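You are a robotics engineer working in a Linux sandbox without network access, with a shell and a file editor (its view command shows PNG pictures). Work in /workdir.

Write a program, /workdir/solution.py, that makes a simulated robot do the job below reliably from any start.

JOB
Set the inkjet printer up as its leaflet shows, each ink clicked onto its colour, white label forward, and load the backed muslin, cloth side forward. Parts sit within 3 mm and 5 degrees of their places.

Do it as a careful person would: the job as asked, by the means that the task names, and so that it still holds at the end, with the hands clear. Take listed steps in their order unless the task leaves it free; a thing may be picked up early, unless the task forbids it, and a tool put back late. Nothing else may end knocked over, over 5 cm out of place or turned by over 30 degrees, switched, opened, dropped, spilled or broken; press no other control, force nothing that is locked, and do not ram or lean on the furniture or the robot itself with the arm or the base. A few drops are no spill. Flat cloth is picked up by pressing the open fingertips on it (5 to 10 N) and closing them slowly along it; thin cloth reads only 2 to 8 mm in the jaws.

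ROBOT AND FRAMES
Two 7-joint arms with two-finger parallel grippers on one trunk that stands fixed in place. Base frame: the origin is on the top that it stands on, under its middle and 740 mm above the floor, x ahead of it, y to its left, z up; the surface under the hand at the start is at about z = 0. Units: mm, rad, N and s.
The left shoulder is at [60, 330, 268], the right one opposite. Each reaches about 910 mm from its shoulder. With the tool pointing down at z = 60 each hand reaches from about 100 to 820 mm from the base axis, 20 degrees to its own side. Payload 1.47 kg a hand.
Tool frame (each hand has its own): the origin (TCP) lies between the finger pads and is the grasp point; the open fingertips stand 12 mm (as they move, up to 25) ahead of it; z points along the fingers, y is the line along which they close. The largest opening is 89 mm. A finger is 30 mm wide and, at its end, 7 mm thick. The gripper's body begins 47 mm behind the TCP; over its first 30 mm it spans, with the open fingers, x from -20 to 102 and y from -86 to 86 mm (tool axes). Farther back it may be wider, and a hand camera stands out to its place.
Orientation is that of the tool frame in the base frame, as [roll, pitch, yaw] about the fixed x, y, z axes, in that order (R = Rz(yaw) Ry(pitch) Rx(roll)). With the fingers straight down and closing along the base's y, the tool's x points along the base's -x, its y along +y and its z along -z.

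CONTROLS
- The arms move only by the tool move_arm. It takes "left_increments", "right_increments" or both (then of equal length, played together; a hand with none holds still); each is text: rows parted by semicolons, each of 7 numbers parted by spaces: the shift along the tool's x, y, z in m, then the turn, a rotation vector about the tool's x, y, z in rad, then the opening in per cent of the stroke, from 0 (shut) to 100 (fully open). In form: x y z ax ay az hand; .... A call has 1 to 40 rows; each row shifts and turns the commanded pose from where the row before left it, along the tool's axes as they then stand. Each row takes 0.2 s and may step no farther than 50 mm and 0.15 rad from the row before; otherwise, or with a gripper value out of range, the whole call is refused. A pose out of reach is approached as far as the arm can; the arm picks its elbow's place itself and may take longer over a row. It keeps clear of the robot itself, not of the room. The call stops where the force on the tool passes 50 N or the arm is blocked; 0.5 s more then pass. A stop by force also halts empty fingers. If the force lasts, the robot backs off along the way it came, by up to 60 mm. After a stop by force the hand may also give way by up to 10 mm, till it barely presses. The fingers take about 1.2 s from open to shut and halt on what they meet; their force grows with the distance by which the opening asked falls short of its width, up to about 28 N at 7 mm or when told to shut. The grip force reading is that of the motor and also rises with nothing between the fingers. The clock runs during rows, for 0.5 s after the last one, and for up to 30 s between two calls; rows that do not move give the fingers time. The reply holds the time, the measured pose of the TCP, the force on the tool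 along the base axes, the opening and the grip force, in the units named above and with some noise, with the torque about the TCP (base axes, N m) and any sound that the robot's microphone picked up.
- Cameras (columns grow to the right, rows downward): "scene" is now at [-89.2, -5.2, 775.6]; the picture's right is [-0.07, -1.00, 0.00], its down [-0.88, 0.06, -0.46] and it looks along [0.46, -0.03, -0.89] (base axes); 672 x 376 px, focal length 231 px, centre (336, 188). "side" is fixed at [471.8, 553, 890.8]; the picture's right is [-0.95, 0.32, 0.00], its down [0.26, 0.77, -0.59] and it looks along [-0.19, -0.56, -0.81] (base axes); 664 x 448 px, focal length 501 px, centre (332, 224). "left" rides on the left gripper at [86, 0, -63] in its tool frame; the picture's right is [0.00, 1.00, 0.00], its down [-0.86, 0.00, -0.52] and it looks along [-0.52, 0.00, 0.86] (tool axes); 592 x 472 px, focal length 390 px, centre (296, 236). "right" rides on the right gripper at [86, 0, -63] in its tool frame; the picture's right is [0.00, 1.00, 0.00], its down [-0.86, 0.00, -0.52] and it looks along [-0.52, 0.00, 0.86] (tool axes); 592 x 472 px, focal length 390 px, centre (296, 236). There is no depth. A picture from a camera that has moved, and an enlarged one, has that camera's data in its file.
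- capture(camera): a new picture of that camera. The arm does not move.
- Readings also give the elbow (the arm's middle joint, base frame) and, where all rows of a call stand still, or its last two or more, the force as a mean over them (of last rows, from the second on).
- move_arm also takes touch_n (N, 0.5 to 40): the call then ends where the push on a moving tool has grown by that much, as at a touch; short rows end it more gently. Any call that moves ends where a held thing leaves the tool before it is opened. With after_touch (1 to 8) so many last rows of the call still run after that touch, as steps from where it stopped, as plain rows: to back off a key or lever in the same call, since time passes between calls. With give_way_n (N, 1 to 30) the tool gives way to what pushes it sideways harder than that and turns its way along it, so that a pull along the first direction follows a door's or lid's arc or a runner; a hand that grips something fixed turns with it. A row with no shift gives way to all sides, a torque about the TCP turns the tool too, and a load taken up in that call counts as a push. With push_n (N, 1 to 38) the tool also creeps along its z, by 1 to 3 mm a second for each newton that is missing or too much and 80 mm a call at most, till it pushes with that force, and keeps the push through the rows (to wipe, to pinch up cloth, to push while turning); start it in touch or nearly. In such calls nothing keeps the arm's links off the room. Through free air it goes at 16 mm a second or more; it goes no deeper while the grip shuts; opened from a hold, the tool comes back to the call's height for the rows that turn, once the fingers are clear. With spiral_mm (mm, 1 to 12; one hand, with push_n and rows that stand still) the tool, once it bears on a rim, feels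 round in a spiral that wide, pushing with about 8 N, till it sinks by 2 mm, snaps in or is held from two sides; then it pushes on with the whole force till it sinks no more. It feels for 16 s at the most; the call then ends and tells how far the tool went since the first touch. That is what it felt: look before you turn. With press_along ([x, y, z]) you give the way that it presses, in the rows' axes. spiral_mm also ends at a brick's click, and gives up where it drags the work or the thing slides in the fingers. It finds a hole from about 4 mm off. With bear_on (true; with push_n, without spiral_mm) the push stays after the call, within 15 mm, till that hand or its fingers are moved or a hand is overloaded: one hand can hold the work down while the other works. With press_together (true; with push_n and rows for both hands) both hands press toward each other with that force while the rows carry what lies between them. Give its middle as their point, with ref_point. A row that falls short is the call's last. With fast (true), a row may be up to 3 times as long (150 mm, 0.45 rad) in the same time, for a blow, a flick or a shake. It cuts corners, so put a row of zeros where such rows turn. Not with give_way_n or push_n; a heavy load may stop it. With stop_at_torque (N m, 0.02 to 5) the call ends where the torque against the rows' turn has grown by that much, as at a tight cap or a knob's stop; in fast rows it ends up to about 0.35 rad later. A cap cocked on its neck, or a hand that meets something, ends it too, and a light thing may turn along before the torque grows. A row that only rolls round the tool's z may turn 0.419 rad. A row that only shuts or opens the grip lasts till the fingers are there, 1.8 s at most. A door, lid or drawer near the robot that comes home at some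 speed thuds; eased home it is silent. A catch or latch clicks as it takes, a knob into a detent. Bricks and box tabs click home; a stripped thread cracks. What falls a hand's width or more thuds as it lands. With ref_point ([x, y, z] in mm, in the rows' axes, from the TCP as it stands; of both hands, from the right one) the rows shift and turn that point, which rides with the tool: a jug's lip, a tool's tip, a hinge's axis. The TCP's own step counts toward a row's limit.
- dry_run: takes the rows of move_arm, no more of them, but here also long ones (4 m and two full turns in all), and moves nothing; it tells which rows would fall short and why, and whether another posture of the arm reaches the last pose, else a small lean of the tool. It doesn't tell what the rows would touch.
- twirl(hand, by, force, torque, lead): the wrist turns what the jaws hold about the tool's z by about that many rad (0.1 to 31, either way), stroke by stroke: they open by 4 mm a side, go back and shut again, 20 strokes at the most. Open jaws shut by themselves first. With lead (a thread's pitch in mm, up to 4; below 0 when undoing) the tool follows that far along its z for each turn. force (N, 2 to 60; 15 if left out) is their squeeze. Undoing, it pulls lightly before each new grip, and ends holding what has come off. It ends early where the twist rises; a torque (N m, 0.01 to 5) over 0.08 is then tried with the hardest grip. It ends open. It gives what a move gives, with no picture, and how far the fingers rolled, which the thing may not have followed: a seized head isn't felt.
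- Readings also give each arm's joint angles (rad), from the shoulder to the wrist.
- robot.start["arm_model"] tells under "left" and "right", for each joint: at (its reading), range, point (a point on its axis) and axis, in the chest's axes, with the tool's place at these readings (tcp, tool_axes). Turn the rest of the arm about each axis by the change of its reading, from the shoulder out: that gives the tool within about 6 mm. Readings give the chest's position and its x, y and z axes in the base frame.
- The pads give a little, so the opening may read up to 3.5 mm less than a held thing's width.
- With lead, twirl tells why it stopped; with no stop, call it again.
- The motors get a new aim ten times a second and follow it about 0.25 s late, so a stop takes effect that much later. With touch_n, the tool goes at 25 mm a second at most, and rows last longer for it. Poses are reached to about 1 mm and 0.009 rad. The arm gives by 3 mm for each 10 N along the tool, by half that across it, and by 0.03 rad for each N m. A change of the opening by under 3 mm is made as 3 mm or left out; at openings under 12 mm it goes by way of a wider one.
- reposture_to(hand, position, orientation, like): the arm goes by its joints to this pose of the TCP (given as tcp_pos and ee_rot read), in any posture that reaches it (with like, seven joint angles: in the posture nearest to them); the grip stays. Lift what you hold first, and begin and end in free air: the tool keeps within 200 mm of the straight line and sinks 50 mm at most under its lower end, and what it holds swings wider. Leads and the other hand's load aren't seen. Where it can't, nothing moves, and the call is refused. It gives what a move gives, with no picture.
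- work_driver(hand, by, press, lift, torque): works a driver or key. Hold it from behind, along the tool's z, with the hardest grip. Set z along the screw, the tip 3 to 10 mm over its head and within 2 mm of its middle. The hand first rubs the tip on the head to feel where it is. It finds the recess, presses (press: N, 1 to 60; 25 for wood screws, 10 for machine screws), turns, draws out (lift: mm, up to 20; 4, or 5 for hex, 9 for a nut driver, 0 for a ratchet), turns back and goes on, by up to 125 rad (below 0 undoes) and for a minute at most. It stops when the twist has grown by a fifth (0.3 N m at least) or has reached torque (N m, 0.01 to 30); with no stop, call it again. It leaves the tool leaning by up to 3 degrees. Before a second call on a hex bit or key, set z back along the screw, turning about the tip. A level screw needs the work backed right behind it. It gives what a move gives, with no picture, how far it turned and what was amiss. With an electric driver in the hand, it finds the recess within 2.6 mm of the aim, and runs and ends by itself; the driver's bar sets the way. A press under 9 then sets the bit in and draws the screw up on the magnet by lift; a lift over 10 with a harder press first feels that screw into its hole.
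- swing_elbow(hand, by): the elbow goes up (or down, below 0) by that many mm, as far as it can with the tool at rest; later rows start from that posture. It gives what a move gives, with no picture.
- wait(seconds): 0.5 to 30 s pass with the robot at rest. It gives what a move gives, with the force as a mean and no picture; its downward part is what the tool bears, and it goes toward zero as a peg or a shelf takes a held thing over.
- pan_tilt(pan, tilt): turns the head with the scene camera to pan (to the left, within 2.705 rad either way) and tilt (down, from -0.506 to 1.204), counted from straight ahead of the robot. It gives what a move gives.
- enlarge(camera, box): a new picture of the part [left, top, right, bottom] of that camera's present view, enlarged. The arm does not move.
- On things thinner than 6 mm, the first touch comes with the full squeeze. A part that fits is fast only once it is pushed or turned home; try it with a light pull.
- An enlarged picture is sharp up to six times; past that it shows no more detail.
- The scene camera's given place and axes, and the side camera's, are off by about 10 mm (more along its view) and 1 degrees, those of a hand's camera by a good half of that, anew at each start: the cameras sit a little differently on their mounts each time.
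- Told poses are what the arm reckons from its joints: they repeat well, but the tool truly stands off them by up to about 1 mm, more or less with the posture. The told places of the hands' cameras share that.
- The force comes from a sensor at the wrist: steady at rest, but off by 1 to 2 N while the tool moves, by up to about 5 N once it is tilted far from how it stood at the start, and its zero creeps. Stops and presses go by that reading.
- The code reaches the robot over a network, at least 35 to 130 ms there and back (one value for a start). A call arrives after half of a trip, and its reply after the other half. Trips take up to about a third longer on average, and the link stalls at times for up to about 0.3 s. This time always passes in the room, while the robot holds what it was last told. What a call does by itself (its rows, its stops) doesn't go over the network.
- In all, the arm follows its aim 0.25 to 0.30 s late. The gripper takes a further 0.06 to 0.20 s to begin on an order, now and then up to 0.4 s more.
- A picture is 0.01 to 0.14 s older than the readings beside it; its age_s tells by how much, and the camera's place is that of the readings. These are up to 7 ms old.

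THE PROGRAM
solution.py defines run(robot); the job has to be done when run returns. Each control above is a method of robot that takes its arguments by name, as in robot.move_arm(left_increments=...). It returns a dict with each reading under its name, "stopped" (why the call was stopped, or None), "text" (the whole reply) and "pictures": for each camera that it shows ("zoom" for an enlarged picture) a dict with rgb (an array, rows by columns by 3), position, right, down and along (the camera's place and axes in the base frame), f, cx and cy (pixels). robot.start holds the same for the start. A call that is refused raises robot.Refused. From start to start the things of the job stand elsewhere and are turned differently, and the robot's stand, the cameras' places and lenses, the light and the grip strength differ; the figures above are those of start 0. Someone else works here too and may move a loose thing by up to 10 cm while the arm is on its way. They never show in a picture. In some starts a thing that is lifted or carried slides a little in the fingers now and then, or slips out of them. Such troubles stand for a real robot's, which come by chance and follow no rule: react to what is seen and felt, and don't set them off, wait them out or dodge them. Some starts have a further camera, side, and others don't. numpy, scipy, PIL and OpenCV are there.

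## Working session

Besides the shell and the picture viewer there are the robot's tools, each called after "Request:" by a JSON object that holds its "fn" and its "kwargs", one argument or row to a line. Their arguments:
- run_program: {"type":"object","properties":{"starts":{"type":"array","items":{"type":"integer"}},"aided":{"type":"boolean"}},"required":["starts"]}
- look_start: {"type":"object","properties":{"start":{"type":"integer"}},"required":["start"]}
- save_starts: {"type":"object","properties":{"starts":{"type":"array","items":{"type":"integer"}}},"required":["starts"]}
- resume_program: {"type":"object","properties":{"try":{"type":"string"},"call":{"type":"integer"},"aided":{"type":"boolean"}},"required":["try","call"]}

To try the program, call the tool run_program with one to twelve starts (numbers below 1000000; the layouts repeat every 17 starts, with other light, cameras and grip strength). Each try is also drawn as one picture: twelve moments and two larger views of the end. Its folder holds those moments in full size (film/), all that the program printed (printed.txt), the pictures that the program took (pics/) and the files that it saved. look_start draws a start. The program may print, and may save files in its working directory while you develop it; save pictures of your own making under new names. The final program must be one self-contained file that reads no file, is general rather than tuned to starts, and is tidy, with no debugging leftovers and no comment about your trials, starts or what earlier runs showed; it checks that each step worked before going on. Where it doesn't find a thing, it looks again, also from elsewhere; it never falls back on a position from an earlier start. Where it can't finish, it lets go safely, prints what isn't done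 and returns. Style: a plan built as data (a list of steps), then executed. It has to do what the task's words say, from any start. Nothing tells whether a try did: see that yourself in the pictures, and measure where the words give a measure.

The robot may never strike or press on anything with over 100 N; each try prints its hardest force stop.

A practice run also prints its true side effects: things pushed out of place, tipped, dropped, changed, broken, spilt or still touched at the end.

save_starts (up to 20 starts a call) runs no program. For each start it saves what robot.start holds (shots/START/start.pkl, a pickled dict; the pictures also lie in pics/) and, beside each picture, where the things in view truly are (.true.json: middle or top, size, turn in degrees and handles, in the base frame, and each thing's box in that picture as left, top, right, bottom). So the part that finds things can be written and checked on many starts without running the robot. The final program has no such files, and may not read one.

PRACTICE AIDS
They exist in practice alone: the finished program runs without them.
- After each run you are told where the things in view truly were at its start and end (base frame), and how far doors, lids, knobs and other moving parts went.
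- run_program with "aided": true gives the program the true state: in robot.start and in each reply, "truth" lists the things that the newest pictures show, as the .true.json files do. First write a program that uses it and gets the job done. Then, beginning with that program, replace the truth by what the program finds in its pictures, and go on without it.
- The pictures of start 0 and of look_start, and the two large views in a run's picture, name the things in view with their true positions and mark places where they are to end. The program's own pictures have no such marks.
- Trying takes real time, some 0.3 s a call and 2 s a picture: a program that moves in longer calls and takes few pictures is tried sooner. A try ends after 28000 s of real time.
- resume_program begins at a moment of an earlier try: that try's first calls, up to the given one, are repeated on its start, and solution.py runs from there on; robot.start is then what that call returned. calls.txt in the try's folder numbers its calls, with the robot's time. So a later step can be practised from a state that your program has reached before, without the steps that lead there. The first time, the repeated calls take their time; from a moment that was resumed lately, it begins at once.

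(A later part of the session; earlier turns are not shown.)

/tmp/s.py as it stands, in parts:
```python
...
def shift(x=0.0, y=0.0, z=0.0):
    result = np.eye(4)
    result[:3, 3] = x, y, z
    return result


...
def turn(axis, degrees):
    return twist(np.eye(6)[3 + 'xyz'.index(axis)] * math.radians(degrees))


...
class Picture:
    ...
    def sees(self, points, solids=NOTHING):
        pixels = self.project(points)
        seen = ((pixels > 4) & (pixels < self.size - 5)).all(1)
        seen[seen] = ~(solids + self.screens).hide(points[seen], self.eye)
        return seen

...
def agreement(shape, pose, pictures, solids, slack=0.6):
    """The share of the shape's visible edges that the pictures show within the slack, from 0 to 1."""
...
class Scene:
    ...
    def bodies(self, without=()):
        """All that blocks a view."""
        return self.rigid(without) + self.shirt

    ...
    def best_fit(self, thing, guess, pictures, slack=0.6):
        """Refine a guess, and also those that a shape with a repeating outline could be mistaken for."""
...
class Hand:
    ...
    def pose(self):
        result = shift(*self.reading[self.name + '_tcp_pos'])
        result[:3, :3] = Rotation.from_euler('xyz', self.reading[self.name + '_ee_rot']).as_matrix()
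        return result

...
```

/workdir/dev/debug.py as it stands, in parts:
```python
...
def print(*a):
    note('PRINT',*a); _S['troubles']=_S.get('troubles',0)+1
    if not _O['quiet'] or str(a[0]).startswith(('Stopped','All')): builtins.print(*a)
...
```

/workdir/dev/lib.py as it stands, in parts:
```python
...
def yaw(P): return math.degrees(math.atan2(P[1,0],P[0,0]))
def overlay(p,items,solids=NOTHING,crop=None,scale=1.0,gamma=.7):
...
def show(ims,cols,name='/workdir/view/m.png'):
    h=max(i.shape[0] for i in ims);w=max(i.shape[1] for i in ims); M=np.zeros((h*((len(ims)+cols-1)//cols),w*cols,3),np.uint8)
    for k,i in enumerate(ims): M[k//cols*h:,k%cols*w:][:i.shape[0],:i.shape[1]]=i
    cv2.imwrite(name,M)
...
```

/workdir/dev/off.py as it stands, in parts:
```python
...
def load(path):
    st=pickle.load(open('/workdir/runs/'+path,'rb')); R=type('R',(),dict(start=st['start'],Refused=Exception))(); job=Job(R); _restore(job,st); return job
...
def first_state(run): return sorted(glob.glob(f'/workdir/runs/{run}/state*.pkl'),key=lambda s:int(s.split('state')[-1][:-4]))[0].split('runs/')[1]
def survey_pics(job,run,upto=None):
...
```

```bash
cd /workdir; sed -n 261,520p src/p8*
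```

```text
        if score > 0.25:
            thing.pose, hand.hold = pose, inverse(hand.pose) @ pose

    def see_printer(self, picture, spread):
        """Where a picture shows the printer, or where it is thought to be if too little of it is in view."""
        printer = self.scene.printer
        bodies = self.scene.bodies([printer])
        pose = fit(PRINTER, printer.pose, [picture], bodies, spread, reaches=(3.5, 2, 1.5, 1))
        score = agreement(PRINTER, pose, [picture], bodies)
        note('host', printer, pose, score, picture, untwist(inverse(printer.pose) @ pose), len(visible_edges(PRINTER, pose, picture, bodies)[0]))
        if score < GONE and len(visible_edges(PRINTER, pose, picture, bodies)[0]) > 60:
            raise Trouble('the printer is no longer where it was')
        return pose if score > SEEN else printer.pose

    def check_seats(self, picture):
        """Bring the poses of the printer and of what sits in it into line with the camera that guides a part in."""
        self.scene.printer.pose = self.see_printer(picture, (1.5, 1.5, 1e-3, 1e-5, 1e-5, 0.0075))
        for thing in (thing for thing in self.scene.things if thing.seat is not None):
            thing.pose = self.scene.printer.pose @ thing.seat
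            if thing.shape is HEAD:
                bodies = self.scene.bodies([thing])
                pose = fit(HEAD, thing.pose, [picture], bodies, (0.3, 0.3, 1e-3, 1e-5, 1e-5, 0.0015), reaches=(1.1, 1.5, 1))
                thing.pose = pose if agreement(HEAD, pose, [picture], bodies) > SEEN else thing.pose

    def second_look(self, hand):
        """A picture of what a hand holds from the other hand, placed by where it shows the printer."""
        pose, printer = hand.held.pose, self.scene.printer
        broad = pose[:3, np.ptp(hand.held.shape.corners, axis=0).argmin()]
        outline, screens = carry(pose, hand.held.shape.corners), hand.boxes() + self.scene.bodies([hand.held])
        picture = hand.other.look(pose[:3, 3] - [0, 0, 30], 330, (40, 55, 70), lambda eye: 2 * abs(unit(eye - pose[:3, 3]) @ broad)
                                  - 4 * screens.hide(outline, eye).mean())
        hand.other.park()
        if not picture:
            return []
        shown = self.see_printer(picture, (2, 2, 0.7, 0.002, 0.002, 0.006))
        picture.told = printer.pose @ inverse(shown) @ picture.told
        return [picture]

    def set_down(self, hand, goal, anyhow=False):
        """Stand the held thing on a free spot, or anyhow on whatever it meets there, and let go of it."""
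        hand.hover(goal @ inverse(hand.hold))
        self.check_hold(hand, [hand.snap()])
        tool = goal @ inverse(hand.hold)
        hand.align(shift(z=HOVER) @ tool)
        if not hand.feel_to(shift(z=8) @ tool, step=4.0):
            hand.feel_to(shift(z=-1) @ tool, 4.0, 1.0)
        note('down', hand.held, hand.held.pose, hand.pose[2, 3] - tool[2, 3])
        if hand.pose[2, 3] - tool[2, 3] > 5 and not anyhow:
            hand.rise()
            raise Trouble('the spot was not free')
        hand.let_go()
        hand.rise()

    def insert(self, hand, step, end):
        """Lower the held thing into its seat. Where it lands on a rim, feel beside that, then look again."""
        def tool(offset=(0, 0), lean=np.eye(4)):
            beside = shift(*np.multiply(offset, step.play), step.drop)
            return self.host(step).pose @ shift(*step.seat) @ beside @ lean @ end @ inverse(hand.hold)

        def look(twice):
            picture = hand.snap()
            self.check_seats(picture)
            self.check_hold(hand, [picture] + (self.second_look(hand) if twice else []))

        def probe(offset):
            hand.align(shift(z=clear) @ tool(offset))
            hand.feel_to(tool(offset), 4.0, 1.0)
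            note('insert', offset, hand.pose[2, 3] - tool()[2, 3], untwist(inverse(self.seats(step)[0]) @ hand.held.pose), hand.reading[hand.name + '_contact_force'])
            return hand.pose[2, 3] - tool()[2, 3]

        clear = step.depth - step.drop + 4
        hand.hover(tool())
        for attempt in range(3):
            twice = step.second_eye or attempt > 0
            look(twice)
            hand.align(shift(z=HOVER) @ tool())
            if hand.feel_to(shift(z=clear + 3) @ tool(), step=4.0):
                hand.rise()
                raise Trouble(f'something is in the way of the {step.name}')
            if not twice:
                look(twice)
            untried, heights, best = list(itertools.product(range(-2, 3), repeat=2)), {}, (0, 0)
            while len(heights) < 5 + 4 * attempt and heights.get(best, math.inf) > step.slack:
                offset = min(untried, key=lambda offset: math.dist(offset, best) + 0.01 * abs(offset[1]))
                untried.remove(offset)
                heights[offset] = probe(offset)
                best = offset if heights[offset] < heights[best] - 1 or heights[offset] <= step.slack else best
            if step.ink and heights[best] < 3.5:
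                if best != offset:
                    probe(best)
                hand.feel_to(shift(z=-15) @ hand.pose, 32.0, 1.0)
                heights[best] = hand.pose[2, 3] - tool()[2, 3] + step.slack + 1
                note('wedge', hand.pose[2, 3] - tool()[2, 3], hand.reading[hand.name + '_contact_force'], hand.reading['stopped'])
            if heights[best] <= step.slack:
                if step.lean is not None:
                    hand.align(shift(z=3) @ tool(best, step.lean))
                    hand.feel_to(shift(z=-2.5) @ tool(best, step.lean), 3.0, 1.0)
                    note('lean', untwist(inverse(self.seats(step)[0]) @ hand.held.pose), hand.reading[hand.name + '_contact_force'], hand.reading['stopped'])
                hand.let_go()
                hand.rise()
                return
            hand.glide(shift(z=clear + 3) @ tool(best), 5.0)
            hand.glide(shift(z=HOVER) @ tool(), 15.0)
        raise Trouble(f'the {step.name} does not go into its seat')

    def click(self, hand, thing, step):
        """Press a cartridge home with the shut fingertips, and feel how high it then stands."""
        seat = self.seats(step)[0]
        grips = pinch((0, 0, 20), 'x', 0)
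        top = seat @ grips[self._costs(hand, thing, [shift(z=4) @ seat], grips).argmin()].pose
        if apart(hand.pose, top)[1] > 20 or apart(hand.pose, top)[0] > 100:
            hand.other.park()
            hand.hover(top)
        hand.open_to(0)
        hand.align(shift(z=22) @ top)
        for presses in range(3):
            hand.feel_to(shift(z=-4) @ top, 4.0, 1.0)
            height = hand.pose[2, 3] - top[2, 3]
            note('top', height, hand.reading[hand.name + '_contact_force'])
            if presses == 2 or not 2.2 < height < 14.5:
                break
            hand.feel_to(shift(z=-24) @ top, 33.0 + 7 * presses, 1.0, give_way_n=1)
            note('push', hand.pose[2, 3] - top[2, 3], hand.reading[hand.name + '_contact_force'])
            hand.glide(shift(z=16) @ top)
        hand.rise()
        thing.pose, thing.inspected, thing.clicked = shift(z=max(height, 0)) @ seat, False, abs(height) < 2.2

    def misplacement(self, thing, step):
        """How far a thing is from its seat: across, upward and in degrees."""
        seat = min(self.seats(step), key=lambda seat: apart(seat, thing.pose)[1])
        offset = thing.pose[:3, 3] - seat[:3, 3]
        return np.linalg.norm(offset[:2]), offset[2], apart(seat, thing.pose)[1]

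    def free(self, thing):
        """Slide a thing that no grip fits into the open, or else move its nearest loose neighbour away."""
        move = self.vetted(self.plan_drag, thing)
        if move:
            return self.drag(thing, move)
        others = [other for other in self.loose if other is not thing and other.pose is not None]
        for other in sorted(others, key=lambda other: thing.solid.clearance(other.solid, 80)):
            move = thing.solid.clearance(other.solid, 80) < 60 and self.vetted(self.plan_regrasp, other)
            if move:
                return self.shift_over(other, move)
        thing.inspected = False
        raise Trouble(f'no grip fits the {thing.name} where it lies')

    def advance(self, step):
        """Bring a step nearer its end by one move; tell whether its thing is seen to sit in its seat."""
        thing = self.choose(step)
        across, upward, degrees = self.misplacement(thing, step)
        note('advance', step.name, thing.tint, across, upward, degrees)
        if across < step.tolerance[0] and degrees < step.tolerance[1] and thing.oriented:
            if thing.clicked or (upward < 2.8 and not step.ink):
                seat = min(self.seats(step), key=lambda seat: apart(seat, thing.pose)[1])
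                thing.pose, thing.seat = seat, inverse(self.scene.printer.pose) @ seat
                return True
            if step.ink and upward < 15 and step not in self.pressed:
                self.pressed.add(step)
                self.click(self.observer.hands_for(thing.pose[:3, 3])[0], thing, step)
                return False
        self.pressed.discard(step)
        space = Boxes(step.shape.solid.frames @ shift(z=20), step.shape.solid.halves + [0, 0, 20]).at(self.seats(step)[0])
        intruders = [other for other in self.loose if other is not thing and other.pose is not None and other.solid.clearance(space) < 1]
        thing = intruders[0] if intruders else thing
        move = thing.oriented and not intruders and self.vetted(self.plan_seating, thing, step)
        if move:
            self.pick(thing, move)
            with self.trying(move.hand, move.goal @ move.grip.pose):
                self.insert(move.hand, step, step.ends[np.argmin([apart(seat, move.goal)[1] for seat in self.seats(step)])])
            if step.ink:
                self.click(move.hand, thing, step)
            return False
        move = self.vetted(self.plan_regrasp, thing)
        if not move:
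            raise Blocked(thing)
        slide = move.cost > DEAR_COST and self.vetted(self.plan_drag, thing)
        if slide and slide.cost < move.cost:
            self.drag(thing, slide)
        else:
            self.shift_over(thing, move)
        return False

    def put_away(self):
        """Set down whatever a hand still holds, where it came from or else on a free spot."""
        for hand in (hand for hand in self.hands.values() if hand.held):
            thing, grip = hand.held, Grip(inverse(hand.hold), hand.grip.width)
            goals = self._rests(hand, thing, [levelled(thing.pose) * [1, 1, 1, 0] + np.diag([0, 0, 0, 1])])
            goals = [goals[k] for k in np.argsort(self._costs(hand, thing, goals, [grip], RELEASE)[:, 0])[:2]]
            for attempt, goal in enumerate([hand.source, *goals, hand.source]):
                if hand.held:
                    with contextlib.suppress(Trouble):
                        self.set_down(hand, goal, anyhow=attempt > 1)

    def work_through(self, steps):
        """Do steps of one number: first those whose things stand upright, last those whose things lie wedged."""
        moves, blocked = dict.fromkeys(steps, 0), 0
        with contextlib.suppress(Trouble):
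            steps = sorted(steps, key=lambda step: self.choose(step).pose[2, 2] < 0.9)
        while steps:
            step = steps[0]
            moves[step] += 1
            if moves[step] > 14:
                raise Trouble(f'the {step.name} could not be put in its seat')
            try:
                try:
                    if self.advance(step):
                        self.undone.remove(steps.pop(0))
                    blocked = 0
                except Blocked as block:
                    blocked += 1
                    if blocked < len(steps):
                        steps.append(steps.pop(0))
                    else:
                        self.free(*block.args)
            except Trouble as trouble:
                print(f'{step.name}: {trouble}')
                moves[step] += 5 * isinstance(trouble, Lost)
                self.withdraw()
                if any(hand.held for hand in self.hands.values()):
                    raise
                self.observer.review(self.scene.printer.pose[:3, 3])

    def withdraw(self):
        """Empty both hands and take them out of the way."""
        self.put_away()
        for hand in 2 * list(self.hands.values()):
            with contextlib.suppress(Trouble):
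                hand.park()


def run(robot):
    job = Job(robot)
    try:
        job.observer.explore()
        for _, steps in itertools.groupby(PLAN, key=lambda step: step.number):
            job.work_through(list(steps))
    except Trouble as trouble:
        print(f'Stopped: {trouble}')
    job.withdraw()
    print('Not done: ' + ', '.join(step.name for step in job.undone) if job.undone else 'All steps are done.')
```

```bash
cd /workdir; cat dev/debug.py; cat dev/off.py; cat dev/build.py; cat dev/ed.py; cat dev/sum.sh
```

```text
# development wrapper: logs notes, saves overlays and snapshots; executed after the sources
import pickle,os,time,builtins,traceback
np.set_printoptions(suppress=True,precision=2,linewidth=200)
_moves=open('moves.txt','w',buffering=1); _log=open('log.txt','w',buffering=1); _S=dict(calls=0,t=0,truth={},n=0,job=None,snap=0)
def _fmt(a):
    if isinstance(a,Thing): return a.name
    if isinstance(a,(float,np.floating)): return f'{a:.2f}'
    if isinstance(a,np.ndarray) and a.shape==(4,4):
        return f"({a[0,3]:.1f},{a[1,3]:.1f},{a[2,3]:.1f}|{math.degrees(math.atan2(a[1,0],a[0,0])):.0f}/{math.degrees(math.acos(np.clip(a[2,2],-1,1))):.0f})"
    if isinstance(a,np.ndarray) and a.shape==(6,): return '[%.1f %.1f %.1f|%.1f %.1f %.1f]'%(*a[:3],*np.degrees(a[3:]))
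    return ' '.join(str(a).split())
def note(*a):
    out=[]
    for x in a:
        if isinstance(x,Picture):
            _S['n']+=1; im=(255*(x.rgb[...,::-1]/255.)**.7).astype(np.uint8).copy(); th,P=a[1],a[2]
            for u in x.project(carry(P,visible_edges(th.outline,P,x,_S['job'].scene.bodies([th]))[0])): cv2.circle(im,tuple(int(round(v*16)) for v in u),16,(0,255,0),-1,cv2.LINE_AA,4)
            cv2.imwrite(f"o{_S['n']:03d}.jpg",im); out.append(f"o{_S['n']}")
        else: out.append(_fmt(x))
    if len(a)>2 and isinstance(a[1],Thing) and _S['truth']:
        c=min(_S['truth'].values(),key=lambda t:np.linalg.norm(a[2][:3,3]-t['centre'])); out.append(f"~{c['name'][:6]}{_fmt(a[2][:3,3]-c['centre'])}")
    _log.write(f"{_S['calls']} {_S['t']:.0f}s "+' '.join(out)+'\n')
_O=dict(cpu=700,troubles=8,only=range(9),quiet=True); _O.update(eval(open('/workdir/dev/opts.txt').read()))
def print(*a):
    note('PRINT',*a); _S['troubles']=_S.get('troubles',0)+1
    if not _O['quiet'] or str(a[0]).startswith(('Stopped','All')): builtins.print(*a)
class _Proxy:
    def __init__(s,r): s._r=r; s.start=r.start; s.Refused=r.Refused
    def __getattr__(s,n):
        f=getattr(s._r,n)
        def g(**k):
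            _S['calls']+=1
            try: o=f(**k)
            except s.Refused as e: _S['calls']-=1; note('REFUSED',n,str(e)[:200]); raise
            _S['t']=o.get('time_s',_S['t'])
            h=k.get('hand') or next((x for x in HANDS if x+'_increments' in k),None)
            if h and h+'_tcp_pos' in o:
                rows=np.array([[float(v) for v in q.split()] for q in k[h+'_increments'].split(';')]) if h+'_increments' in k else None
                what=f"{len(rows)}r {(rows[:,:3].sum(0)*1000).round(1)} {rows[:,3:6].sum(0).round(2)} g{rows[-1,6]:.0f}" if rows is not None else np.round(k.get('position',0),1)
                _moves.write(' '.join(f"{_S['calls']} {n[:4]} {h[0]} {what} {[(a,b) for a,b in k.items() if a.endswith('_n')] or ''} -> {o[h+'_tcp_pos']} {o[h+'_ee_rot']} F{o[h+'_contact_force']} gap{o[h+'_finger_gap']} q{np.round(o[h+'_joint angles'],2)} {str(o.get('stopped') or '')[:60]}".split())+'\n')
            for t in o.get('truth') or []: _S['truth'][t['name']]=t
            if o.get('stopped') and 'touch_n' not in k or o.get('heard'): note('EVENT',n,o.get('stopped'),o.get('heard'))
            return o
        return g
_run=run; _Job=Job
class Job(_Job):
    def __init__(s,robot): _Job.__init__(s,robot); _S['job']=s
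    def advance(s,step):
        st=dict(things=[dict(t.__dict__,shape=None) for t in s.scene.things],printer=s.scene.printer.pose,trays=[t.pose for t in s.scene.trays],
                keep=(s.scene.keep_out.frames,s.scene.keep_out.halves),fit=(s.scene.fittings.frames,s.scene.fittings.halves),shirt=(s.scene.shirt.frames,s.scene.shirt.halves),undone=[p.name for p in s.undone],
                cams={n:(h.camera.seat,h.camera.offset,h.opening) for n,h in s.hands.items()},start=_S['start'])
        pickle.dump(st,open(f"state{_S['calls']}.pkl",'wb')); note('STATE',step.name)
        if time.process_time()>_O['cpu'] or _S.get('troubles',0)>_O['troubles']: raise KeyboardInterrupt('dev limit')
        return _Job.advance(s,step)
    def work_through(s,steps):
        if steps[0].number in _O['only']: _Job.work_through(s,steps)
_K=os.getcwd().split('start')[-1].split('_')[0]; _DROPS=dict(_O.get('drops',{}).get(int(_K) if _K.isdigit() else -1,{})); _swing0=Hand._swing
def _swing1(s,a,b):
    if s.held and s.held.name in _DROPS and np.abs(b-a)[:4].max()>0.15:
        f=_DROPS.pop(s.held.name); _swing0(s,a,a+f*(b-a)); t,s.held=s.held,None; note('DROP',t,t.pose); s.open_to(s.grip.width+14); s.stay(3); s.open_to(0); t.lose(); raise Trouble(f'the {t.name} was dropped on purpose')
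    _swing0(s,a,b)
Hand._swing=_swing1
def _restore(job,st):
    for t,d in zip(job.scene.things,st['things']): 
        t.__dict__.update(d,shape=t.shape)
        if d.get('seated') and t.seat is None:
            p=min((p for p in PLAN if p.shape is t.shape),key=lambda p:apart(st['printer']@shift(*(p.seat if not p.ink else np.add(p.seat,(-35,-36,48)))),t.pose)[0])
            t.seat=min((shift(*(p.seat if not p.ink else np.add(p.seat,(-35,-36,48))))@e for e in p.ends),key=lambda s:apart(st['printer']@s,t.pose)[1])
    sc=job.scene; sc.printer.pose=st['printer']; sc.trays=[Thing('tray',TRAY,p) for p in sorted(st['trays'],key=lambda p:p[1,3])]; sc.shirt=Boxes(*st['shirt']) if 'shirt' in st else NOTHING; sc.keep_out=Boxes(*st['keep']); sc.fittings=Boxes(*st['fit'])
    job.undone=[p for p in PLAN if p.name in st['undone']]
    for n,h in job.hands.items(): h.camera.seat,h.camera.offset,h.opening=st['cams'][n]
def run(robot):
    r=_Proxy(robot); t0=time.process_time()
    try:
        if 'arm_model' in robot.start and robot.start['time_s']<1:
            _S['start']={k:v for k,v in robot.start.items() if k!='pictures'}; _S['start']['pictures']={h:dict(robot.start['pictures'][h],rgb=np.zeros((472,592,3),np.uint8)[:,:,:0]) for h in HANDS}
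            _run(r)
        else:
            K=os.getcwd().split('start')[-1].split('_')[0]; path=[p for p in open('/workdir/dev/resume.txt').read().split() if f'start{K}' in p][-1]
            st=pickle.load(open(path,'rb')); _S['start']=st['start']; _S['calls']=int(path.split('state')[-1][:-4]); r.start=st['start']; job=Job(r); _restore(job,st)
            for h in job.hands.values(): h.reading=robot.start
            if os.path.exists('/workdir/dev/hook.py'): exec(compile(open("/workdir/dev/hook.py").read(),"hook","exec"),dict(globals(),job=job,robot=r))
            try:
                for _,steps in itertools.groupby(list(job.undone),key=lambda step:step.number): job.work_through(list(steps))
            except Trouble as e: print('Stopped:',e)
            job.withdraw(); print('undone',[p.name for p in job.undone])
    except KeyboardInterrupt: note('DEV LIMIT'); builtins.print('dev limit')
    except Exception: note('CRASH'); _log.write(traceback.format_exc()); builtins.print('CRASH',traceback.format_exc()[-300:])
    note('END cpu',time.process_time()-t0,'MB',__import__('resource').getrusage(0).ru_maxrss//1024)
# offline job from a state pickle
exec(open('/workdir/dev/lib.py').read())
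def note(*a): pass
src=open('/workdir/dev/debug.py').read(); exec(src[src.index('def _restore'):src.index('def run(robot)')])
def load(path):
    st=pickle.load(open('/workdir/runs/'+path,'rb')); R=type('R',(),dict(start=st['start'],Refused=Exception))(); job=Job(R); _restore(job,st); return job
def near(job,x,y): return min((t for t in job.scene.things if t.pose is not None),key=lambda t:np.hypot(t.pose[0,3]-x,t.pose[1,3]-y))
import json
from PIL import Image
def pic(job,run,name,hand=None):
    b=f'/workdir/runs/{run}/pics/{name}'; d=json.load(open(b+'.json')); d['rgb']=np.array(Image.open(b+'.png').convert('RGB'))
    hand=hand or name.split('_')[1]; p=Picture(d,job.hands[hand].camera,NOTHING); p.raw=d['rgb']; return p
def picname(run,call):
    calls=[int(l.split()[0]) for l in open(f'/workdir/runs/{run}/calls.txt') if 'capture' in l or 'enlarge' in l]
    names=sorted((n[:-4] for n in os.listdir(f'/workdir/runs/{run}/pics') if n.endswith('.png') and not n.startswith('000')),key=lambda n:int(n.split('_')[0]))
    return names[calls.index(call)]
def first_state(run): return sorted(glob.glob(f'/workdir/runs/{run}/state*.pkl'),key=lambda s:int(s.split('state')[-1][:-4]))[0].split('runs/')[1]
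def survey_pics(job,run,upto=None):
    d=f'/workdir/runs/{run}/pics/'; names=sorted((n[:-4] for n in os.listdir(d) if n.endswith('t.png') and not n.startswith('000')),key=lambda n:int(n.split('_')[0]))
    calls=[int(l.split()[0]) for l in open(f'/workdir/runs/{run}/calls.txt') if 'capture' in l]
    upto=upto or int(next(l for l in open(f'/workdir/runs/{run}/log.txt') if 'spotted' in l).split()[0]); out=[]
    for n,c in zip(names,calls):
        if c<=upto:
            p=pic(job,run,n); h=job.hands[n.split('_')[1]]; palm=palm_boxes(FULL_GAP)
            p.screens=(finger_boxes(FULL_GAP).grown(.8)+Boxes(palm.frames[:-1],palm.halves[:-1])).at(p.told@inverse(h.camera.seat))+h.arm.column+h.other.arm.column; p.name=n; out.append(p)
    return out
import glob,re,sys
text=''.join(open(f).read() for f in sorted(glob.glob('/workdir/src/p*.py')))
text=''.join(l for l in text.splitlines(True) if not l.strip().startswith('note('))
compile(text,'solution.py','exec')
open(sys.argv[1] if len(sys.argv)>1 else '/workdir/solution.py','w').write(text)
print(len(text.splitlines()),'lines; longest',max(map(len,text.splitlines())))
def sub(f,a,b,n=1):
    import glob; f=glob.glob(f'/workdir/src/p{f}_*')[0] if isinstance(f,int) else f
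    s=open(f).read(); assert s.count(a)>=1,(f,a); open(f,'w').write(s.replace(a,b) if n==0 else s.replace(a,b,n))
def between(f,a,b,new):
    import glob; f=glob.glob(f'/workdir/src/p{f}_*')[0] if isinstance(f,int) else f
    s=open(f).read(); i=s.index(a); j=s.index(b,i) if b else len(s); open(f,'w').write(s[:i]+new+s[j:])
# usage: sum.sh dir pattern-start n
grep -v " view \|marks\|inspected\|STATE\| host \| second " $1/log.txt | sed -n "/$2/,\$p" | sed 's/ink cartridge/ink/; s/  */ /g; s/EVENT move_arm//; s/the commanded pose is now the measured one//; s/ [0-9]*s / /; s/\[\([^]]*\)\] \[[-0-9., ]*\]$/[\1]/' | cut -c1-${4:-120} | head -$3
```

```bash
cd /workdir; grep -n "stand\|spotted\|camera\|support" runs/037_start37/log.txt | cut -c1-150 | head -60; cat dev/lib.py; cat dev/o.py
```

```text
1:61 88s stand (333.1,-131.0,0.0|90/0) 0.74 0.80
2:61 88s stand (343.0,469.7,0.0|90/0) 0.64 0.79
3:61 88s stand (318.7,-111.8,0.0|-0/0) 0.53 0.77
4:61 88s stand (273.6,-112.5,0.0|-180/0) 0.35 0.67
5:61 88s stand (378.4,-114.5,0.0|-1/0) 0.33 0.67
6:73 114s spotted (393.4,469.2,82.4|-90/2) 0.87
7:73 114s spotted (438.7,-130.5,22.0|-90/0) 0.68
8:73 114s spotted (369.0,-90.6,17.0|90/0) 0.68
9:73 114s spotted (368.8,-200.4,28.0|90/0) 0.89
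10:73 114s spotted (276.4,469.7,15.5|-90/0) 0.84
11:73 114s spotted (101.2,-52.4,7.0|87/90) 0.82
12:73 114s spotted (170.2,-231.8,7.0|177/90) 0.82
13:73 114s spotted (232.7,-70.3,13.0|-93/90) 0.82
14:73 114s spotted (305.5,-177.6,13.0|-10/90) 0.82
15:73 114s spotted (252.5,-140.5,13.0|16/90) 0.79
16:73 114s spotted (301.8,-60.0,26.0|90/0) 0.76
17:85 160s camera right [-1.9 4.1 8.5|0.1 0.1 0.0]
18:85 160s camera printer (297.5,160.4,0.0|-91/0) [-2.3 4.1 8.6|0.1 0.2 0.0] o1 o2 o3 o4 ~inkjet[ -0.48 -0.64 -48. ]
19:100 181s camera left [5.0 3.1 -12.1|-0.1 -0.0 -0.1]
20:100 181s camera printer (297.4,160.0,0.0|-91/0) [5.7 3.5 -12.2|-0.1 -0.1 -0.1] o5 o6 o7 o8 ~inkjet[ -0.65 -0.96 -48. ]
62:210 315s spotted sheet support (450.3,457.6,58.5|-90/0) 0.54 ~sheet [ 10.29 -12.4 -0.5 ]
63:215 323s view sheet support (449.8,452.6,58.5|-94/0) 0.13 o30 ~sheet [ 9.81 -17.42 -0.5 ]
64:218 328s view sheet support (448.7,454.0,58.5|-91/0) 0.20 o31 ~sheet [ 8.74 -16.01 -0.5 ]
65:221 333s view sheet support (450.0,457.2,58.5|-92/0) 0.19 o32 ~sheet [ 9.99 -12.81 -0.5 ]
106:390 557s stand (297.3,160.3,0.0|-91/0) 0.78 0.86
107:390 557s stand (318.8,124.1,0.0|-83/0) 0.31 0.77
108:390 557s stand (296.8,128.9,0.0|-91/0) 0.58 0.76
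109:390 557s stand (297.8,190.5,0.0|-91/0) 0.59 0.76
110:390 557s stand (316.7,190.9,0.0|-91/0) 0.37 0.75
112:399 573s spotted print head (345.8,56.6,106.8|90/0) 0.83 ~print [-1.21 -0.35 0.81]
336:1104 1589s stand (297.3,160.2,0.0|-91/0) 0.76 0.93
337:1104 1589s stand (297.9,191.4,0.0|-91/0) 0.60 0.80
338:1104 1589s stand (262.6,160.8,0.0|-91/0) 0.38 0.79
339:1104 1589s stand (296.8,128.6,0.0|-91/0) 0.57 0.77
340:1104 1589s stand (320.2,123.3,0.0|97/0) 0.29 0.74
347:1121 1613s stand (297.3,160.2,0.0|-91/0) 0.77 0.93
348:1121 1613s stand (305.8,191.3,0.0|-91/0) 0.36 0.80
349:1121 1613s stand (229.0,161.0,0.0|90/0) 0.38 0.79
350:1121 1613s stand (296.8,128.1,0.0|-91/0) 0.55 0.77
351:1121 1613s stand (319.8,126.0,0.0|97/0) 0.30 0.74
358:1138 1638s stand (297.3,160.2,0.0|-91/0) 0.77 0.93
359:1138 1638s stand (305.9,191.3,0.0|-91/0) 0.36 0.79
360:1138 1638s stand (297.4,159.5,0.0|-91/0) 0.69 0.79
361:1138 1638s stand (296.7,126.4,0.0|-91/0) 0.54 0.77
362:1138 1638s stand (323.8,123.6,0.0|-83/0) 0.28 0.74
369:1155 1664s stand (297.4,160.4,0.0|-91/0) 0.77 0.93
370:1155 1664s stand (297.9,191.6,0.0|-91/0) 0.60 0.80
371:1155 1664s stand (263.3,161.0,0.0|89/0) 0.51 0.79
372:1155 1664s stand (296.8,128.8,0.0|-91/0) 0.56 0.77
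373:1155 1664s stand (320.2,123.3,0.0|97/0) 0.29 0.74
380:1172 1689s stand (297.2,160.3,0.0|-91/0) 0.77 0.93
381:1172 1689s stand (263.6,192.1,0.0|89/0) 0.40 0.80
382:1172 1689s stand (297.2,159.7,0.0|-91/0) 0.74 0.79
383:1172 1689s stand (296.6,125.5,0.0|-91/0) 0.56 0.77
384:1172 1689s stand (324.1,123.2,0.0|97/0) 0.29 0.74
391:1189 1713s stand (297.3,160.2,0.0|-91/0) 0.78 0.93
392:1189 1713s stand (263.7,191.9,0.0|89/0) 0.41 0.80
393:1189 1713s stand (263.2,160.8,0.0|89/0) 0.51 0.79
394:1189 1713s stand (296.7,128.6,0.0|-91/0) 0.56 0.77
395:1189 1713s stand (320.0,123.2,0.0|97/0) 0.29 0.74
import pickle,glob,time,sys,os
for f in sorted(glob.glob('/workdir/src/p*.py')): exec(compile(open(f).read(),f,'exec'))
np.set_printoptions(suppress=True,precision=2,linewidth=200)
def rpose(r,h):
    P=shift(*r[h+'_tcp_pos']); P[:3,:3]=Rotation.from_euler('xyz',r[h+'_ee_rot']).as_matrix(); return P
def dataset(k):
    D=pickle.load(open(sorted(glob.glob(f'/workdir/runs/*_start{k}/data.pkl'))[-1],'rb')); s=D['start']
    cams={h:Camera(inverse(rpose(s,h))@camera_frame(s['pictures'][h])) for h in HANDS}; arms={h:Arm(s,h) for h in HANDS}; out=[]
    for d in D['pics']:
        h=d['hand']; r=d['reading']; g=r[h+'_finger_gap']
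        p=Picture(d,cams[h],finger_boxes(g).grown(1.5).at(rpose(r,h))+arms['left'].column+arms['right'].column); p.tag=d['tag']; p.hand=h; p.raw=d['rgb']; out.append(p)
    return out,cams,D['truth']
def tpose(t): return shift(*t['centre'])@turn('z',t['yaw'])
def yaw(P): return math.degrees(math.atan2(P[1,0],P[0,0]))
def overlay(p,items,solids=NOTHING,crop=None,scale=1.0,gamma=.7):
    im=(255*(np.asarray(p.raw if hasattr(p,'raw') else p.rgb)[...,::-1]/255.)**gamma).astype(np.uint8); o=np.zeros(2)
    if crop is not None:
        c,w=crop; c=p.project(np.array([c],float))[0]; w=w*p.focal/np.linalg.norm(p.eye-crop[0]); scale=scale/(2*w); o=c-w
        im=cv2.warpAffine(im,np.array([[scale,0,-o[0]*scale],[0,scale,-o[1]*scale]]),(int(round(2*w*scale)),)*2,flags=cv2.INTER_CUBIC)
    else: im=cv2.warpAffine(im,np.array([[scale,0,0],[0,scale,0.]]),tuple((p.size*scale).astype(int)),flags=cv2.INTER_CUBIC)
    for sh,P in items:
        pts=visible_edges(sh,P,p,solids)[0]
        for u in (p.project(carry(P,pts))-o)*scale: cv2.circle(im,tuple(int(round(v*16)) for v in u),14,(0,255,0),-1,cv2.LINE_AA,4)
    return im
def show(ims,cols,name='/workdir/view/m.png'):
    h=max(i.shape[0] for i in ims);w=max(i.shape[1] for i in ims); M=np.zeros((h*((len(ims)+cols-1)//cols),w*cols,3),np.uint8)
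    for k,i in enumerate(ims): M[k//cols*h:,k%cols*w:][:i.shape[0],:i.shape[1]]=i
    cv2.imwrite(name,M)
SETS=[17,18,19,20,21,22,23,24,25,26]
import sys,cv2,numpy as np
d=sys.argv[1]; ims=[cv2.imread(f'/workdir/runs/{d}/o{int(n):03d}.jpg') for n in sys.argv[3:]]; s=float(sys.argv[2])
ims=[cv2.resize(i,(int(592*s),int(472*s)),interpolation=cv2.INTER_AREA) for i in ims]; c=max(1,min(len(ims),int(1250//(592*s))))
while len(ims)%c: ims.append(ims[0]*0)
cv2.imwrite('/workdir/view/m.png',np.vstack([np.hstack(ims[k:k+c]) for k in range(0,len(ims),c)]))
```

```bash
cd /workdir; ls runs/037_start37 | grep -v "^o[0-9]" | head -40; ls runs/037_start37/film; ls shots | head -50
```

```text
calls.txt
film
film.png
log.txt
moves.txt
pics
printed.txt
solution.py
state1022.pkl
state1084.pkl
state1093.pkl
state1104.pkl
state1121.pkl
state1138.pkl
state1155.pkl
state1172.pkl
state1189.pkl
state1206.pkl
state1223.pkl
state1240.pkl
state1257.pkl
state1274.pkl
state1291.pkl
state268.pkl
state303.pkl
state312.pkl
state347.pkl
state356.pkl
state390.pkl
state438.pkl
state447.pkl
state496.pkl
state505.pkl
state537.pkl
state572.pkl
state648.pkl
state657.pkl
state686.pkl
state740.pkl
state749.pkl
00_0s.png
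01_37s.png
02_112s.png
03_196s.png
04_311s.png
05_430s.png
06_664s.png
07_914s.png
08_1125s.png
09_1315s.png
10_1620s.png
11_1865s.png
0
1
10
11
12
13
14
15
16
2
23
28
3
4
5
6
7
8
9
```

```bash
cd /workdir; cat > /tmp/a.py <<'E'
exec(open('/workdir/dev/off.py').read())
run='037_start37'; job=load(first_state(run)); pics=survey_pics(job,run); sc=job.scene
print([ (t.pose[:2,3],yaw(t.pose)) for t in sc.trays])
sup=[t for t in sc.things if t.shape is SUPPORT][0]
G=shift(440,470,59)@turn('z',90)
print(sc.best_fit(sup,G,pics,1.0))
for end in EITHER_END:
    g=sc.trays[1].pose@end@shift(*SUPPORT.on_tray); s,P=sc.best_fit(sup,g,pics,1.0); print(g[:3,3],s,P[:3,3])
ims=[overlay(p,[(SUPPORT,G),(TRAY,sc.trays[1].pose)],sc.bodies(),crop=((380,470,30),190),scale=420) for p in pics if p.sees(np.array([[440,470,100.]]))[0]]
print(len(ims)); show(ims[:6],3)
E
python3 /tmp/a.py
```

```text
[(array([ 333.15, -131.01]), 90.01048092592184), (array([343.05, 469.73]), 89.95223455782006)]
(np.float64(0.8174854561638792), array([[ -0.  ,  -1.  ,  -0.  , 439.25],
       [  1.  ,  -0.  ,   0.  , 469.59],
       [  0.  ,  -0.  ,   1.  ,  58.5 ],
       [  0.  ,   0.  ,   0.  ,   1.  ]]))
[238.05 469.81  58.5 ] 0.1368198162136167 [239.76 469.23  58.5 ]
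[448.05 469.64  58.5 ] 0.34028314099929513 [446.91 475.43  58.5 ]
2
```

View /workdir/view/m.png

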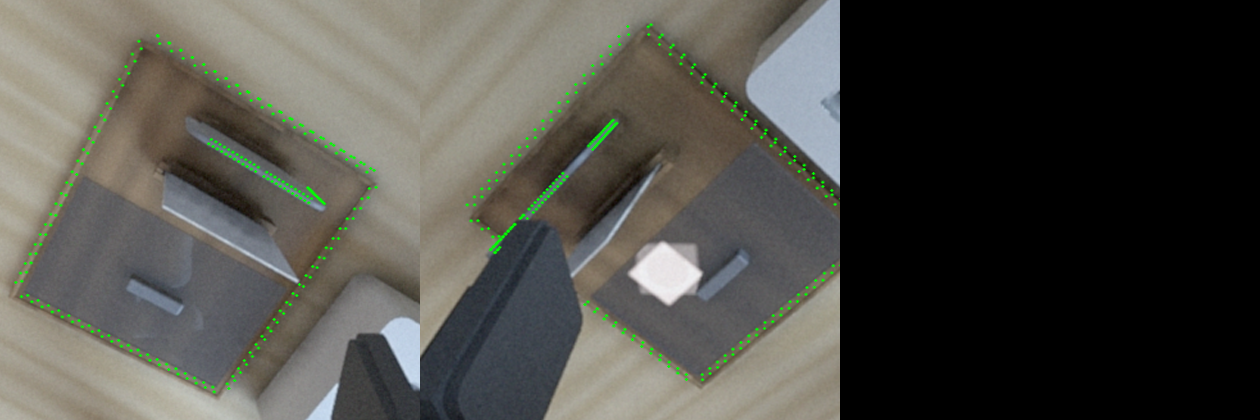

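```bash
cd /workdir; cat > /tmp/a.py <<'E'
exec(open('/workdir/dev/off.py').read())
run='037_start37'; job=load(first_state(run)); pics=survey_pics(job,run,61); sc=job.scene
for t in sc.things: t.pose=None
sc.shirt=NOTHING
b=sc.bodies()
for dx in range(-14,8,2):
    g=shift(dx)@sc.trays[1].pose
    P=fit(TRAY,g,pics,b,(8,8,.1,1e-4,1e-4,.1),reaches=(3,2,1.5)); print(dx,P[:2,3],round(yaw(P),1),round(agreement(TRAY,P,pics,b,1.0),2),round(agreement(TRAY,g,pics,b,1.0),2))
E
python3 /tmp/a.py; grep -i "tray" runs/037_start37/printed.txt | head; ls shots/3/pics; python3 -c "
import json;d=json.load(open('shots/3/pics/000_scene.true.json'));print([(t['name'],t.get('centre') or t.get('middle'),t.get('size')) for t in (d if isinstance(d,list) else d['things'])])"
```

```text
-14 [329.71 469.8 ] 90.0 0.59 0.57
-12 [329.81 469.8 ] 90.0 0.59 0.53
-10 [334.15 469.73] 89.9 0.64 0.58
-8 [334.2  469.72] 89.9 0.64 0.6
-6 [337.82 469.72] 90.0 0.63 0.6
-4 [338.12 469.75] 90.0 0.64 0.6
-2 [341.86 469.78] 90.0 0.58 0.55
0 [342.99 469.78] 90.0 0.64 0.63
2 [343.19 469.76] 90.0 0.64 0.52
4 [347.73 469.74] 90.0 0.56 0.53
6 [347.82 469.74] 90.0 0.56 0.5
000_left.json
000_left.png
000_left.true.json
000_right.json
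000_right.png
000_right.true.json
000_scene.json
000_scene.png
000_scene.true.json
000_side.json
000_side.png
000_side.true.json
[('inkjet printer', [298.0, 161.0, 48.0], [290.0, 195.0, 95.0]), ('feed roller', [440.0, -130.0, 22.0], [212.0, 23.0, 23.0]), ('waste ink pad', [370.0, -200.0, 28.0], [36.0, 46.0, 44.0]), ('print head', [370.0, -90.0, 17.0], [111.0, 49.0, 22.0]), ('printer cover', [277.0, 470.0, 16.0], [227.0, 137.0, 19.0]), ('sheet support', [440.0, 470.0, 59.0], [120.0, 4.0, 105.0]), ('backed muslin sheet', [392.0, 470.0, 80.0], [105.0, 1.0, 148.0]), ('black ink cartridge', [303.0, -60.0, 26.0], [14.0, 42.0, 40.0]), ('grey ink cartridge', [102.0, -52.0, 7.0], [14.0, 42.0, 40.0]), ('blue ink cartridge', [307.0, -177.0, 13.0], [14.0, 42.0, 40.0]), ('pink ink cartridge', [254.0, -140.0, 13.0], [14.0, 42.0, 40.0]), ('yellow ink cartridge', [171.0, -232.0, 7.0], [14.0, 42.0, 40.0]), ('red ink cartridge', [234.0, -70.0, 13.0], [14.0, 42.0, 40.0]), ('printer leaflet', [599.0, -85.0, 133.0], [420.0, 193.0, 265.0]), ('ink tank board', [335.0, -130.0, 15.0], [250.0, 280.0, 30.0]), ('printer cover board', [335.0, 470.0, 17.0], [250.0, 280.0, 34.0])]
```

```bash
cd /workdir; for d in runs/*; do [ -f $d/log.txt ] || continue; s=$(grep -o "the [a-z ]* slipped" $d/log.txt | sed 's/the //; s/ slipped//; s/ink cartridge/ink/' | tr '\n' ','); n=$(grep -c " hover " $d/log.txt); big=$(grep " hover " $d/log.txt | grep -c "hover \(cover\|sheet\|muslin\)"); [ -n "$s" ] && echo "$(basename $d) picks=$n big=$big $s"; done; echo; grep -h -o "the [a-z ]* slipped" runs/*/log.txt | sort | uniq -c; grep -h " hover " runs/*/log.txt | awk '{print $4}' | sort | uniq -c
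```

```text
012_start17 picks=2 big=0 feed roller,
014_start20 picks=16 big=0 print head,print head,
015_start19 picks=23 big=0 ink,
016_start19 picks=25 big=0 ink,ink,
017_start17 picks=9 big=0 feed roller,
017_start18 picks=5 big=0 feed roller,feed roller,
017_start19 picks=14 big=10 feed roller,feed roller,
017_start24 picks=10 big=0 feed roller,feed roller,feed roller,feed roller,feed roller,
022_start17 picks=6 big=6 muslin sheet,
024_start17 picks=20 big=0 ink,ink,ink,
024_start19 picks=19 big=5 ink,
024_start24 picks=19 big=0 ink,
034_start17 picks=3 big=0 feed roller,
034_start38 picks=27 big=3 ink,ink,
034_start44 picks=22 big=4 ink,sheet support,
037_start17 picks=21 big=0 ink,
037_start24 picks=25 big=0 ink,ink,ink,ink,ink,ink,
037_start51 picks=24 big=4 feed roller,waste pad,ink,
037_start58 picks=27 big=3 ink,ink,ink,

     13 the feed roller slipped
     22 the ink cartridge slipped
      1 the muslin sheet slipped
      2 the print head slipped
      1 the sheet support slipped
      1 the waste pad slipped
      3 [
     47 cover
     88 feed
    507 ink
     40 muslin
     83 print
     26 sheet
     62 waste
```

```bash
cd /workdir; head -c 600 runs/037_start17/calls.txt; echo; grep -v " stand " runs/037_start17/log.txt > /tmp/l17; mkdir -p /tmp/r17; cp /tmp/l17 /tmp/r17/log.txt; n=$(grep -n slipped /tmp/l17 | head -1 | cut -d: -f1); sed -n "$((n-6)),$((n+34))p" /tmp/l17 | cut -c1-170
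```

```text
1 1.1 s move_arm
2 4.6 s reposture_to
3 5.7 s wait
4 8.4 s reposture_to
5 9.5 s wait
6 10.5 s move_arm
7 11.8 s move_arm
8 13.8 s reposture_to
9 14.9 s wait
10 16.2 s reposture_to
11 17.3 s wait
12 17.4 s capture
13 19.2 s reposture_to
14 20.2 s wait
15 20.3 s capture
16 22.4 s reposture_to
17 23.5 s wait
18 23.6 s capture
19 25.9 s reposture_to
20 27.0 s wait
21 27.0 s capture
22 29.7 s reposture_to
23 31.4 s reposture_to
24 32.5 s wait
25 34.0 s reposture_to
26 35.0 s wait
27 35.1 s capture
28 37.4 s reposture_to
29 38.4 s wait
30 38.5 s capture
31 40.0 s reposture_to
32 41.1 s wait
33 41.2 
645 951s STATE yellow ink
645 951s advance yellow ink [1.01 0.87 0.16] 330.82 -36.00 97.00
647 951s plan plan_seating right 1.32 (294.6,-390.2,62.9|-5/180) (299.7,-59.4,109.9|92/180) 
651 958s hover ink cartridge (294.6,-390.3,26.0|-95/0) 0.77 o87 right [ 0. 0. -1.] ~yellow[0.65 0.73 0. ]
664 975s host printer (305.9,-22.5,0.0|2/0) 0.72 o88 [-0.4 0.2 -0.0|0.0 0.0 -0.0] 187 ~inkjet[ 0.95 1.5 -48. ]
664 975s hold ink cartridge (299.6,-59.4,137.5|2/0) 0.49 o89 [0.3 0.1 -5.4|0.2 0.0 0.0] ~yellow[ 0.61 0.58 -0.46]
665 976s PRINT yellow ink: the ink cartridge slipped out of the fingers
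666 977s EVENT reposture_to stopped (right hand): the held thing left the tool; the commanded pose is now the measured one None
680 995s STATE yellow ink
689 1012s spotted ink cartridge (407.1,-56.5,53.2|2/3) 0.65 ~waste [28.06 0.48 -2.84]
692 1019s view ink cartridge (403.8,-51.5,56.2|3/0) 0.50 o90 ~waste [24.8 5.51 0.19]
695 1025s view ink cartridge (406.8,-54.7,49.9|3/0) 0.47 o91 ~waste [27.84 2.26 -6.14]
698 1028s view ink cartridge (406.8,-54.8,49.6|2/0) 0.49 o92 ~waste [27.8 2.22 -6.43]
698 1028s spotted ink cartridge (149.5,23.3,32.7|2/29) 0.55 ~black [-77.52 86.26 -29.3 ]
705 1041s view ink cartridge (147.7,22.1,32.5|2/0) 0.17 o93 ~black [-79.34 85.06 -29.47]
708 1045s view ink cartridge (150.9,22.7,24.3|2/0) 0.22 o94 ~black [-76.07 85.73 -37.66]
711 1050s view ink cartridge (151.5,22.7,22.9|2/0) 0.24 o95 ~black [-75.52 85.71 -39.07]
711 1050s spotted ink cartridge (203.5,-54.9,78.0|-178/0) 0.54 ~black [-23.52 8.12 16.05]
717 1060s view ink cartridge (204.8,-56.0,83.0|-178/0) 0.50 o96 ~black [-22.19 7.01 21.04]
720 1064s view ink cartridge (204.0,-54.0,81.6|-178/0) 0.55 o97 ~black [-22.96 9. 19.59]
720 1064s marks [ 0.02 0.03 -0.16 0.28 nan nan 0.37 -0.47]
720 1064s inspected ink cartridge (204.4,-53.8,81.8|-178/90) 0.55 ~black [-22.56 9.17 19.8 ]
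720 1064s advance yellow ink [0.68 0.69 0.71] 94.90 19.80 179.76
720 1064s STATE blue ink
720 1064s advance blue ink [0.15 0.63 0.93] 222.90 -49.00 109.03
722 1064s plan plan_regrasp right 7.29 (287.0,-294.3,33.3|72/120) (360.2,-382.4,39.5|60/150) 
726 1072s hover ink cartridge (291.2,-282.0,13.0|-135/90) 0.77 o98 right [ 0.27 0.82 -0.5 ] ~blue i[0.17 0.02 0.02]
735 1086s REFUSED reposture_to it found no way there; nothing moved
735 1086s refused swing [-0.7, -0.27, -0.04, 2.97, 0.98, 1.25, -2.71] [0.12, -0.21, 0.0, 2.51, -0.44, 1.21, -0.69] [ 286.07 -296.01 103.78] [ 360.84 -381.22 150.4 ]
741 1101s hold ink cartridge (350.6,-399.9,95.5|60/0) 0.69 o99 [0.1 0.2 0.1|0.0 0.4 0.0] ~blue i[-0.44 0.06 -0.45]
747 1112s down ink cartridge (350.6,-400.0,26.2|60/0) 0.03 ~blue i[-0.43 0.04 0.17]
750 1115s STATE blue ink
754 1120s view ink cartridge (352.6,-399.1,26.0|61/0) 0.88 o100 ~blue i[ 1.58 0.93 -0. ]
757 1123s view ink cartridge (350.9,-398.7,26.0|60/0) 0.91 o101 ~blue i[-0.1 1.33 -0. ]
757 1123s marks [ 0.57 0.07 -0.08 0.07 nan nan 0.03 -0.07]
757 1123s inspected ink cartridge (350.9,-398.7,26.0|61/0) 0.91 ~blue i[-0.09 1.34 -0. ]
757 1123s advance blue ink [0.25 0.67 0.94] 349.53 -36.00 58.46
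759 1123s plan plan_seating right 0.12 (350.9,-398.7,62.9|-29/180) (263.2,-60.3,109.9|-88/180) 
763 1129s hover ink cartridge (351.1,-398.6,26.0|60/0) 0.74 o102 right [ 0. 0. -1.] ~blue i[0.06 1.36 0.01]
776 1147s host printer (305.5,-22.4,0.0|2/0) 0.81 o103 [-0.4 0.1 0.0|0.0 0.0 0.1] 310 ~inkjet[ 0.51 1.61 -48. ]
776 1147s hold ink cartridge (262.2,-61.0,143.5|2/0) 0.54 o104 [-0.4 0.0 0.5|-0.1 0.0 0.0] ~blue i[0.22 1.01 0.53]
```

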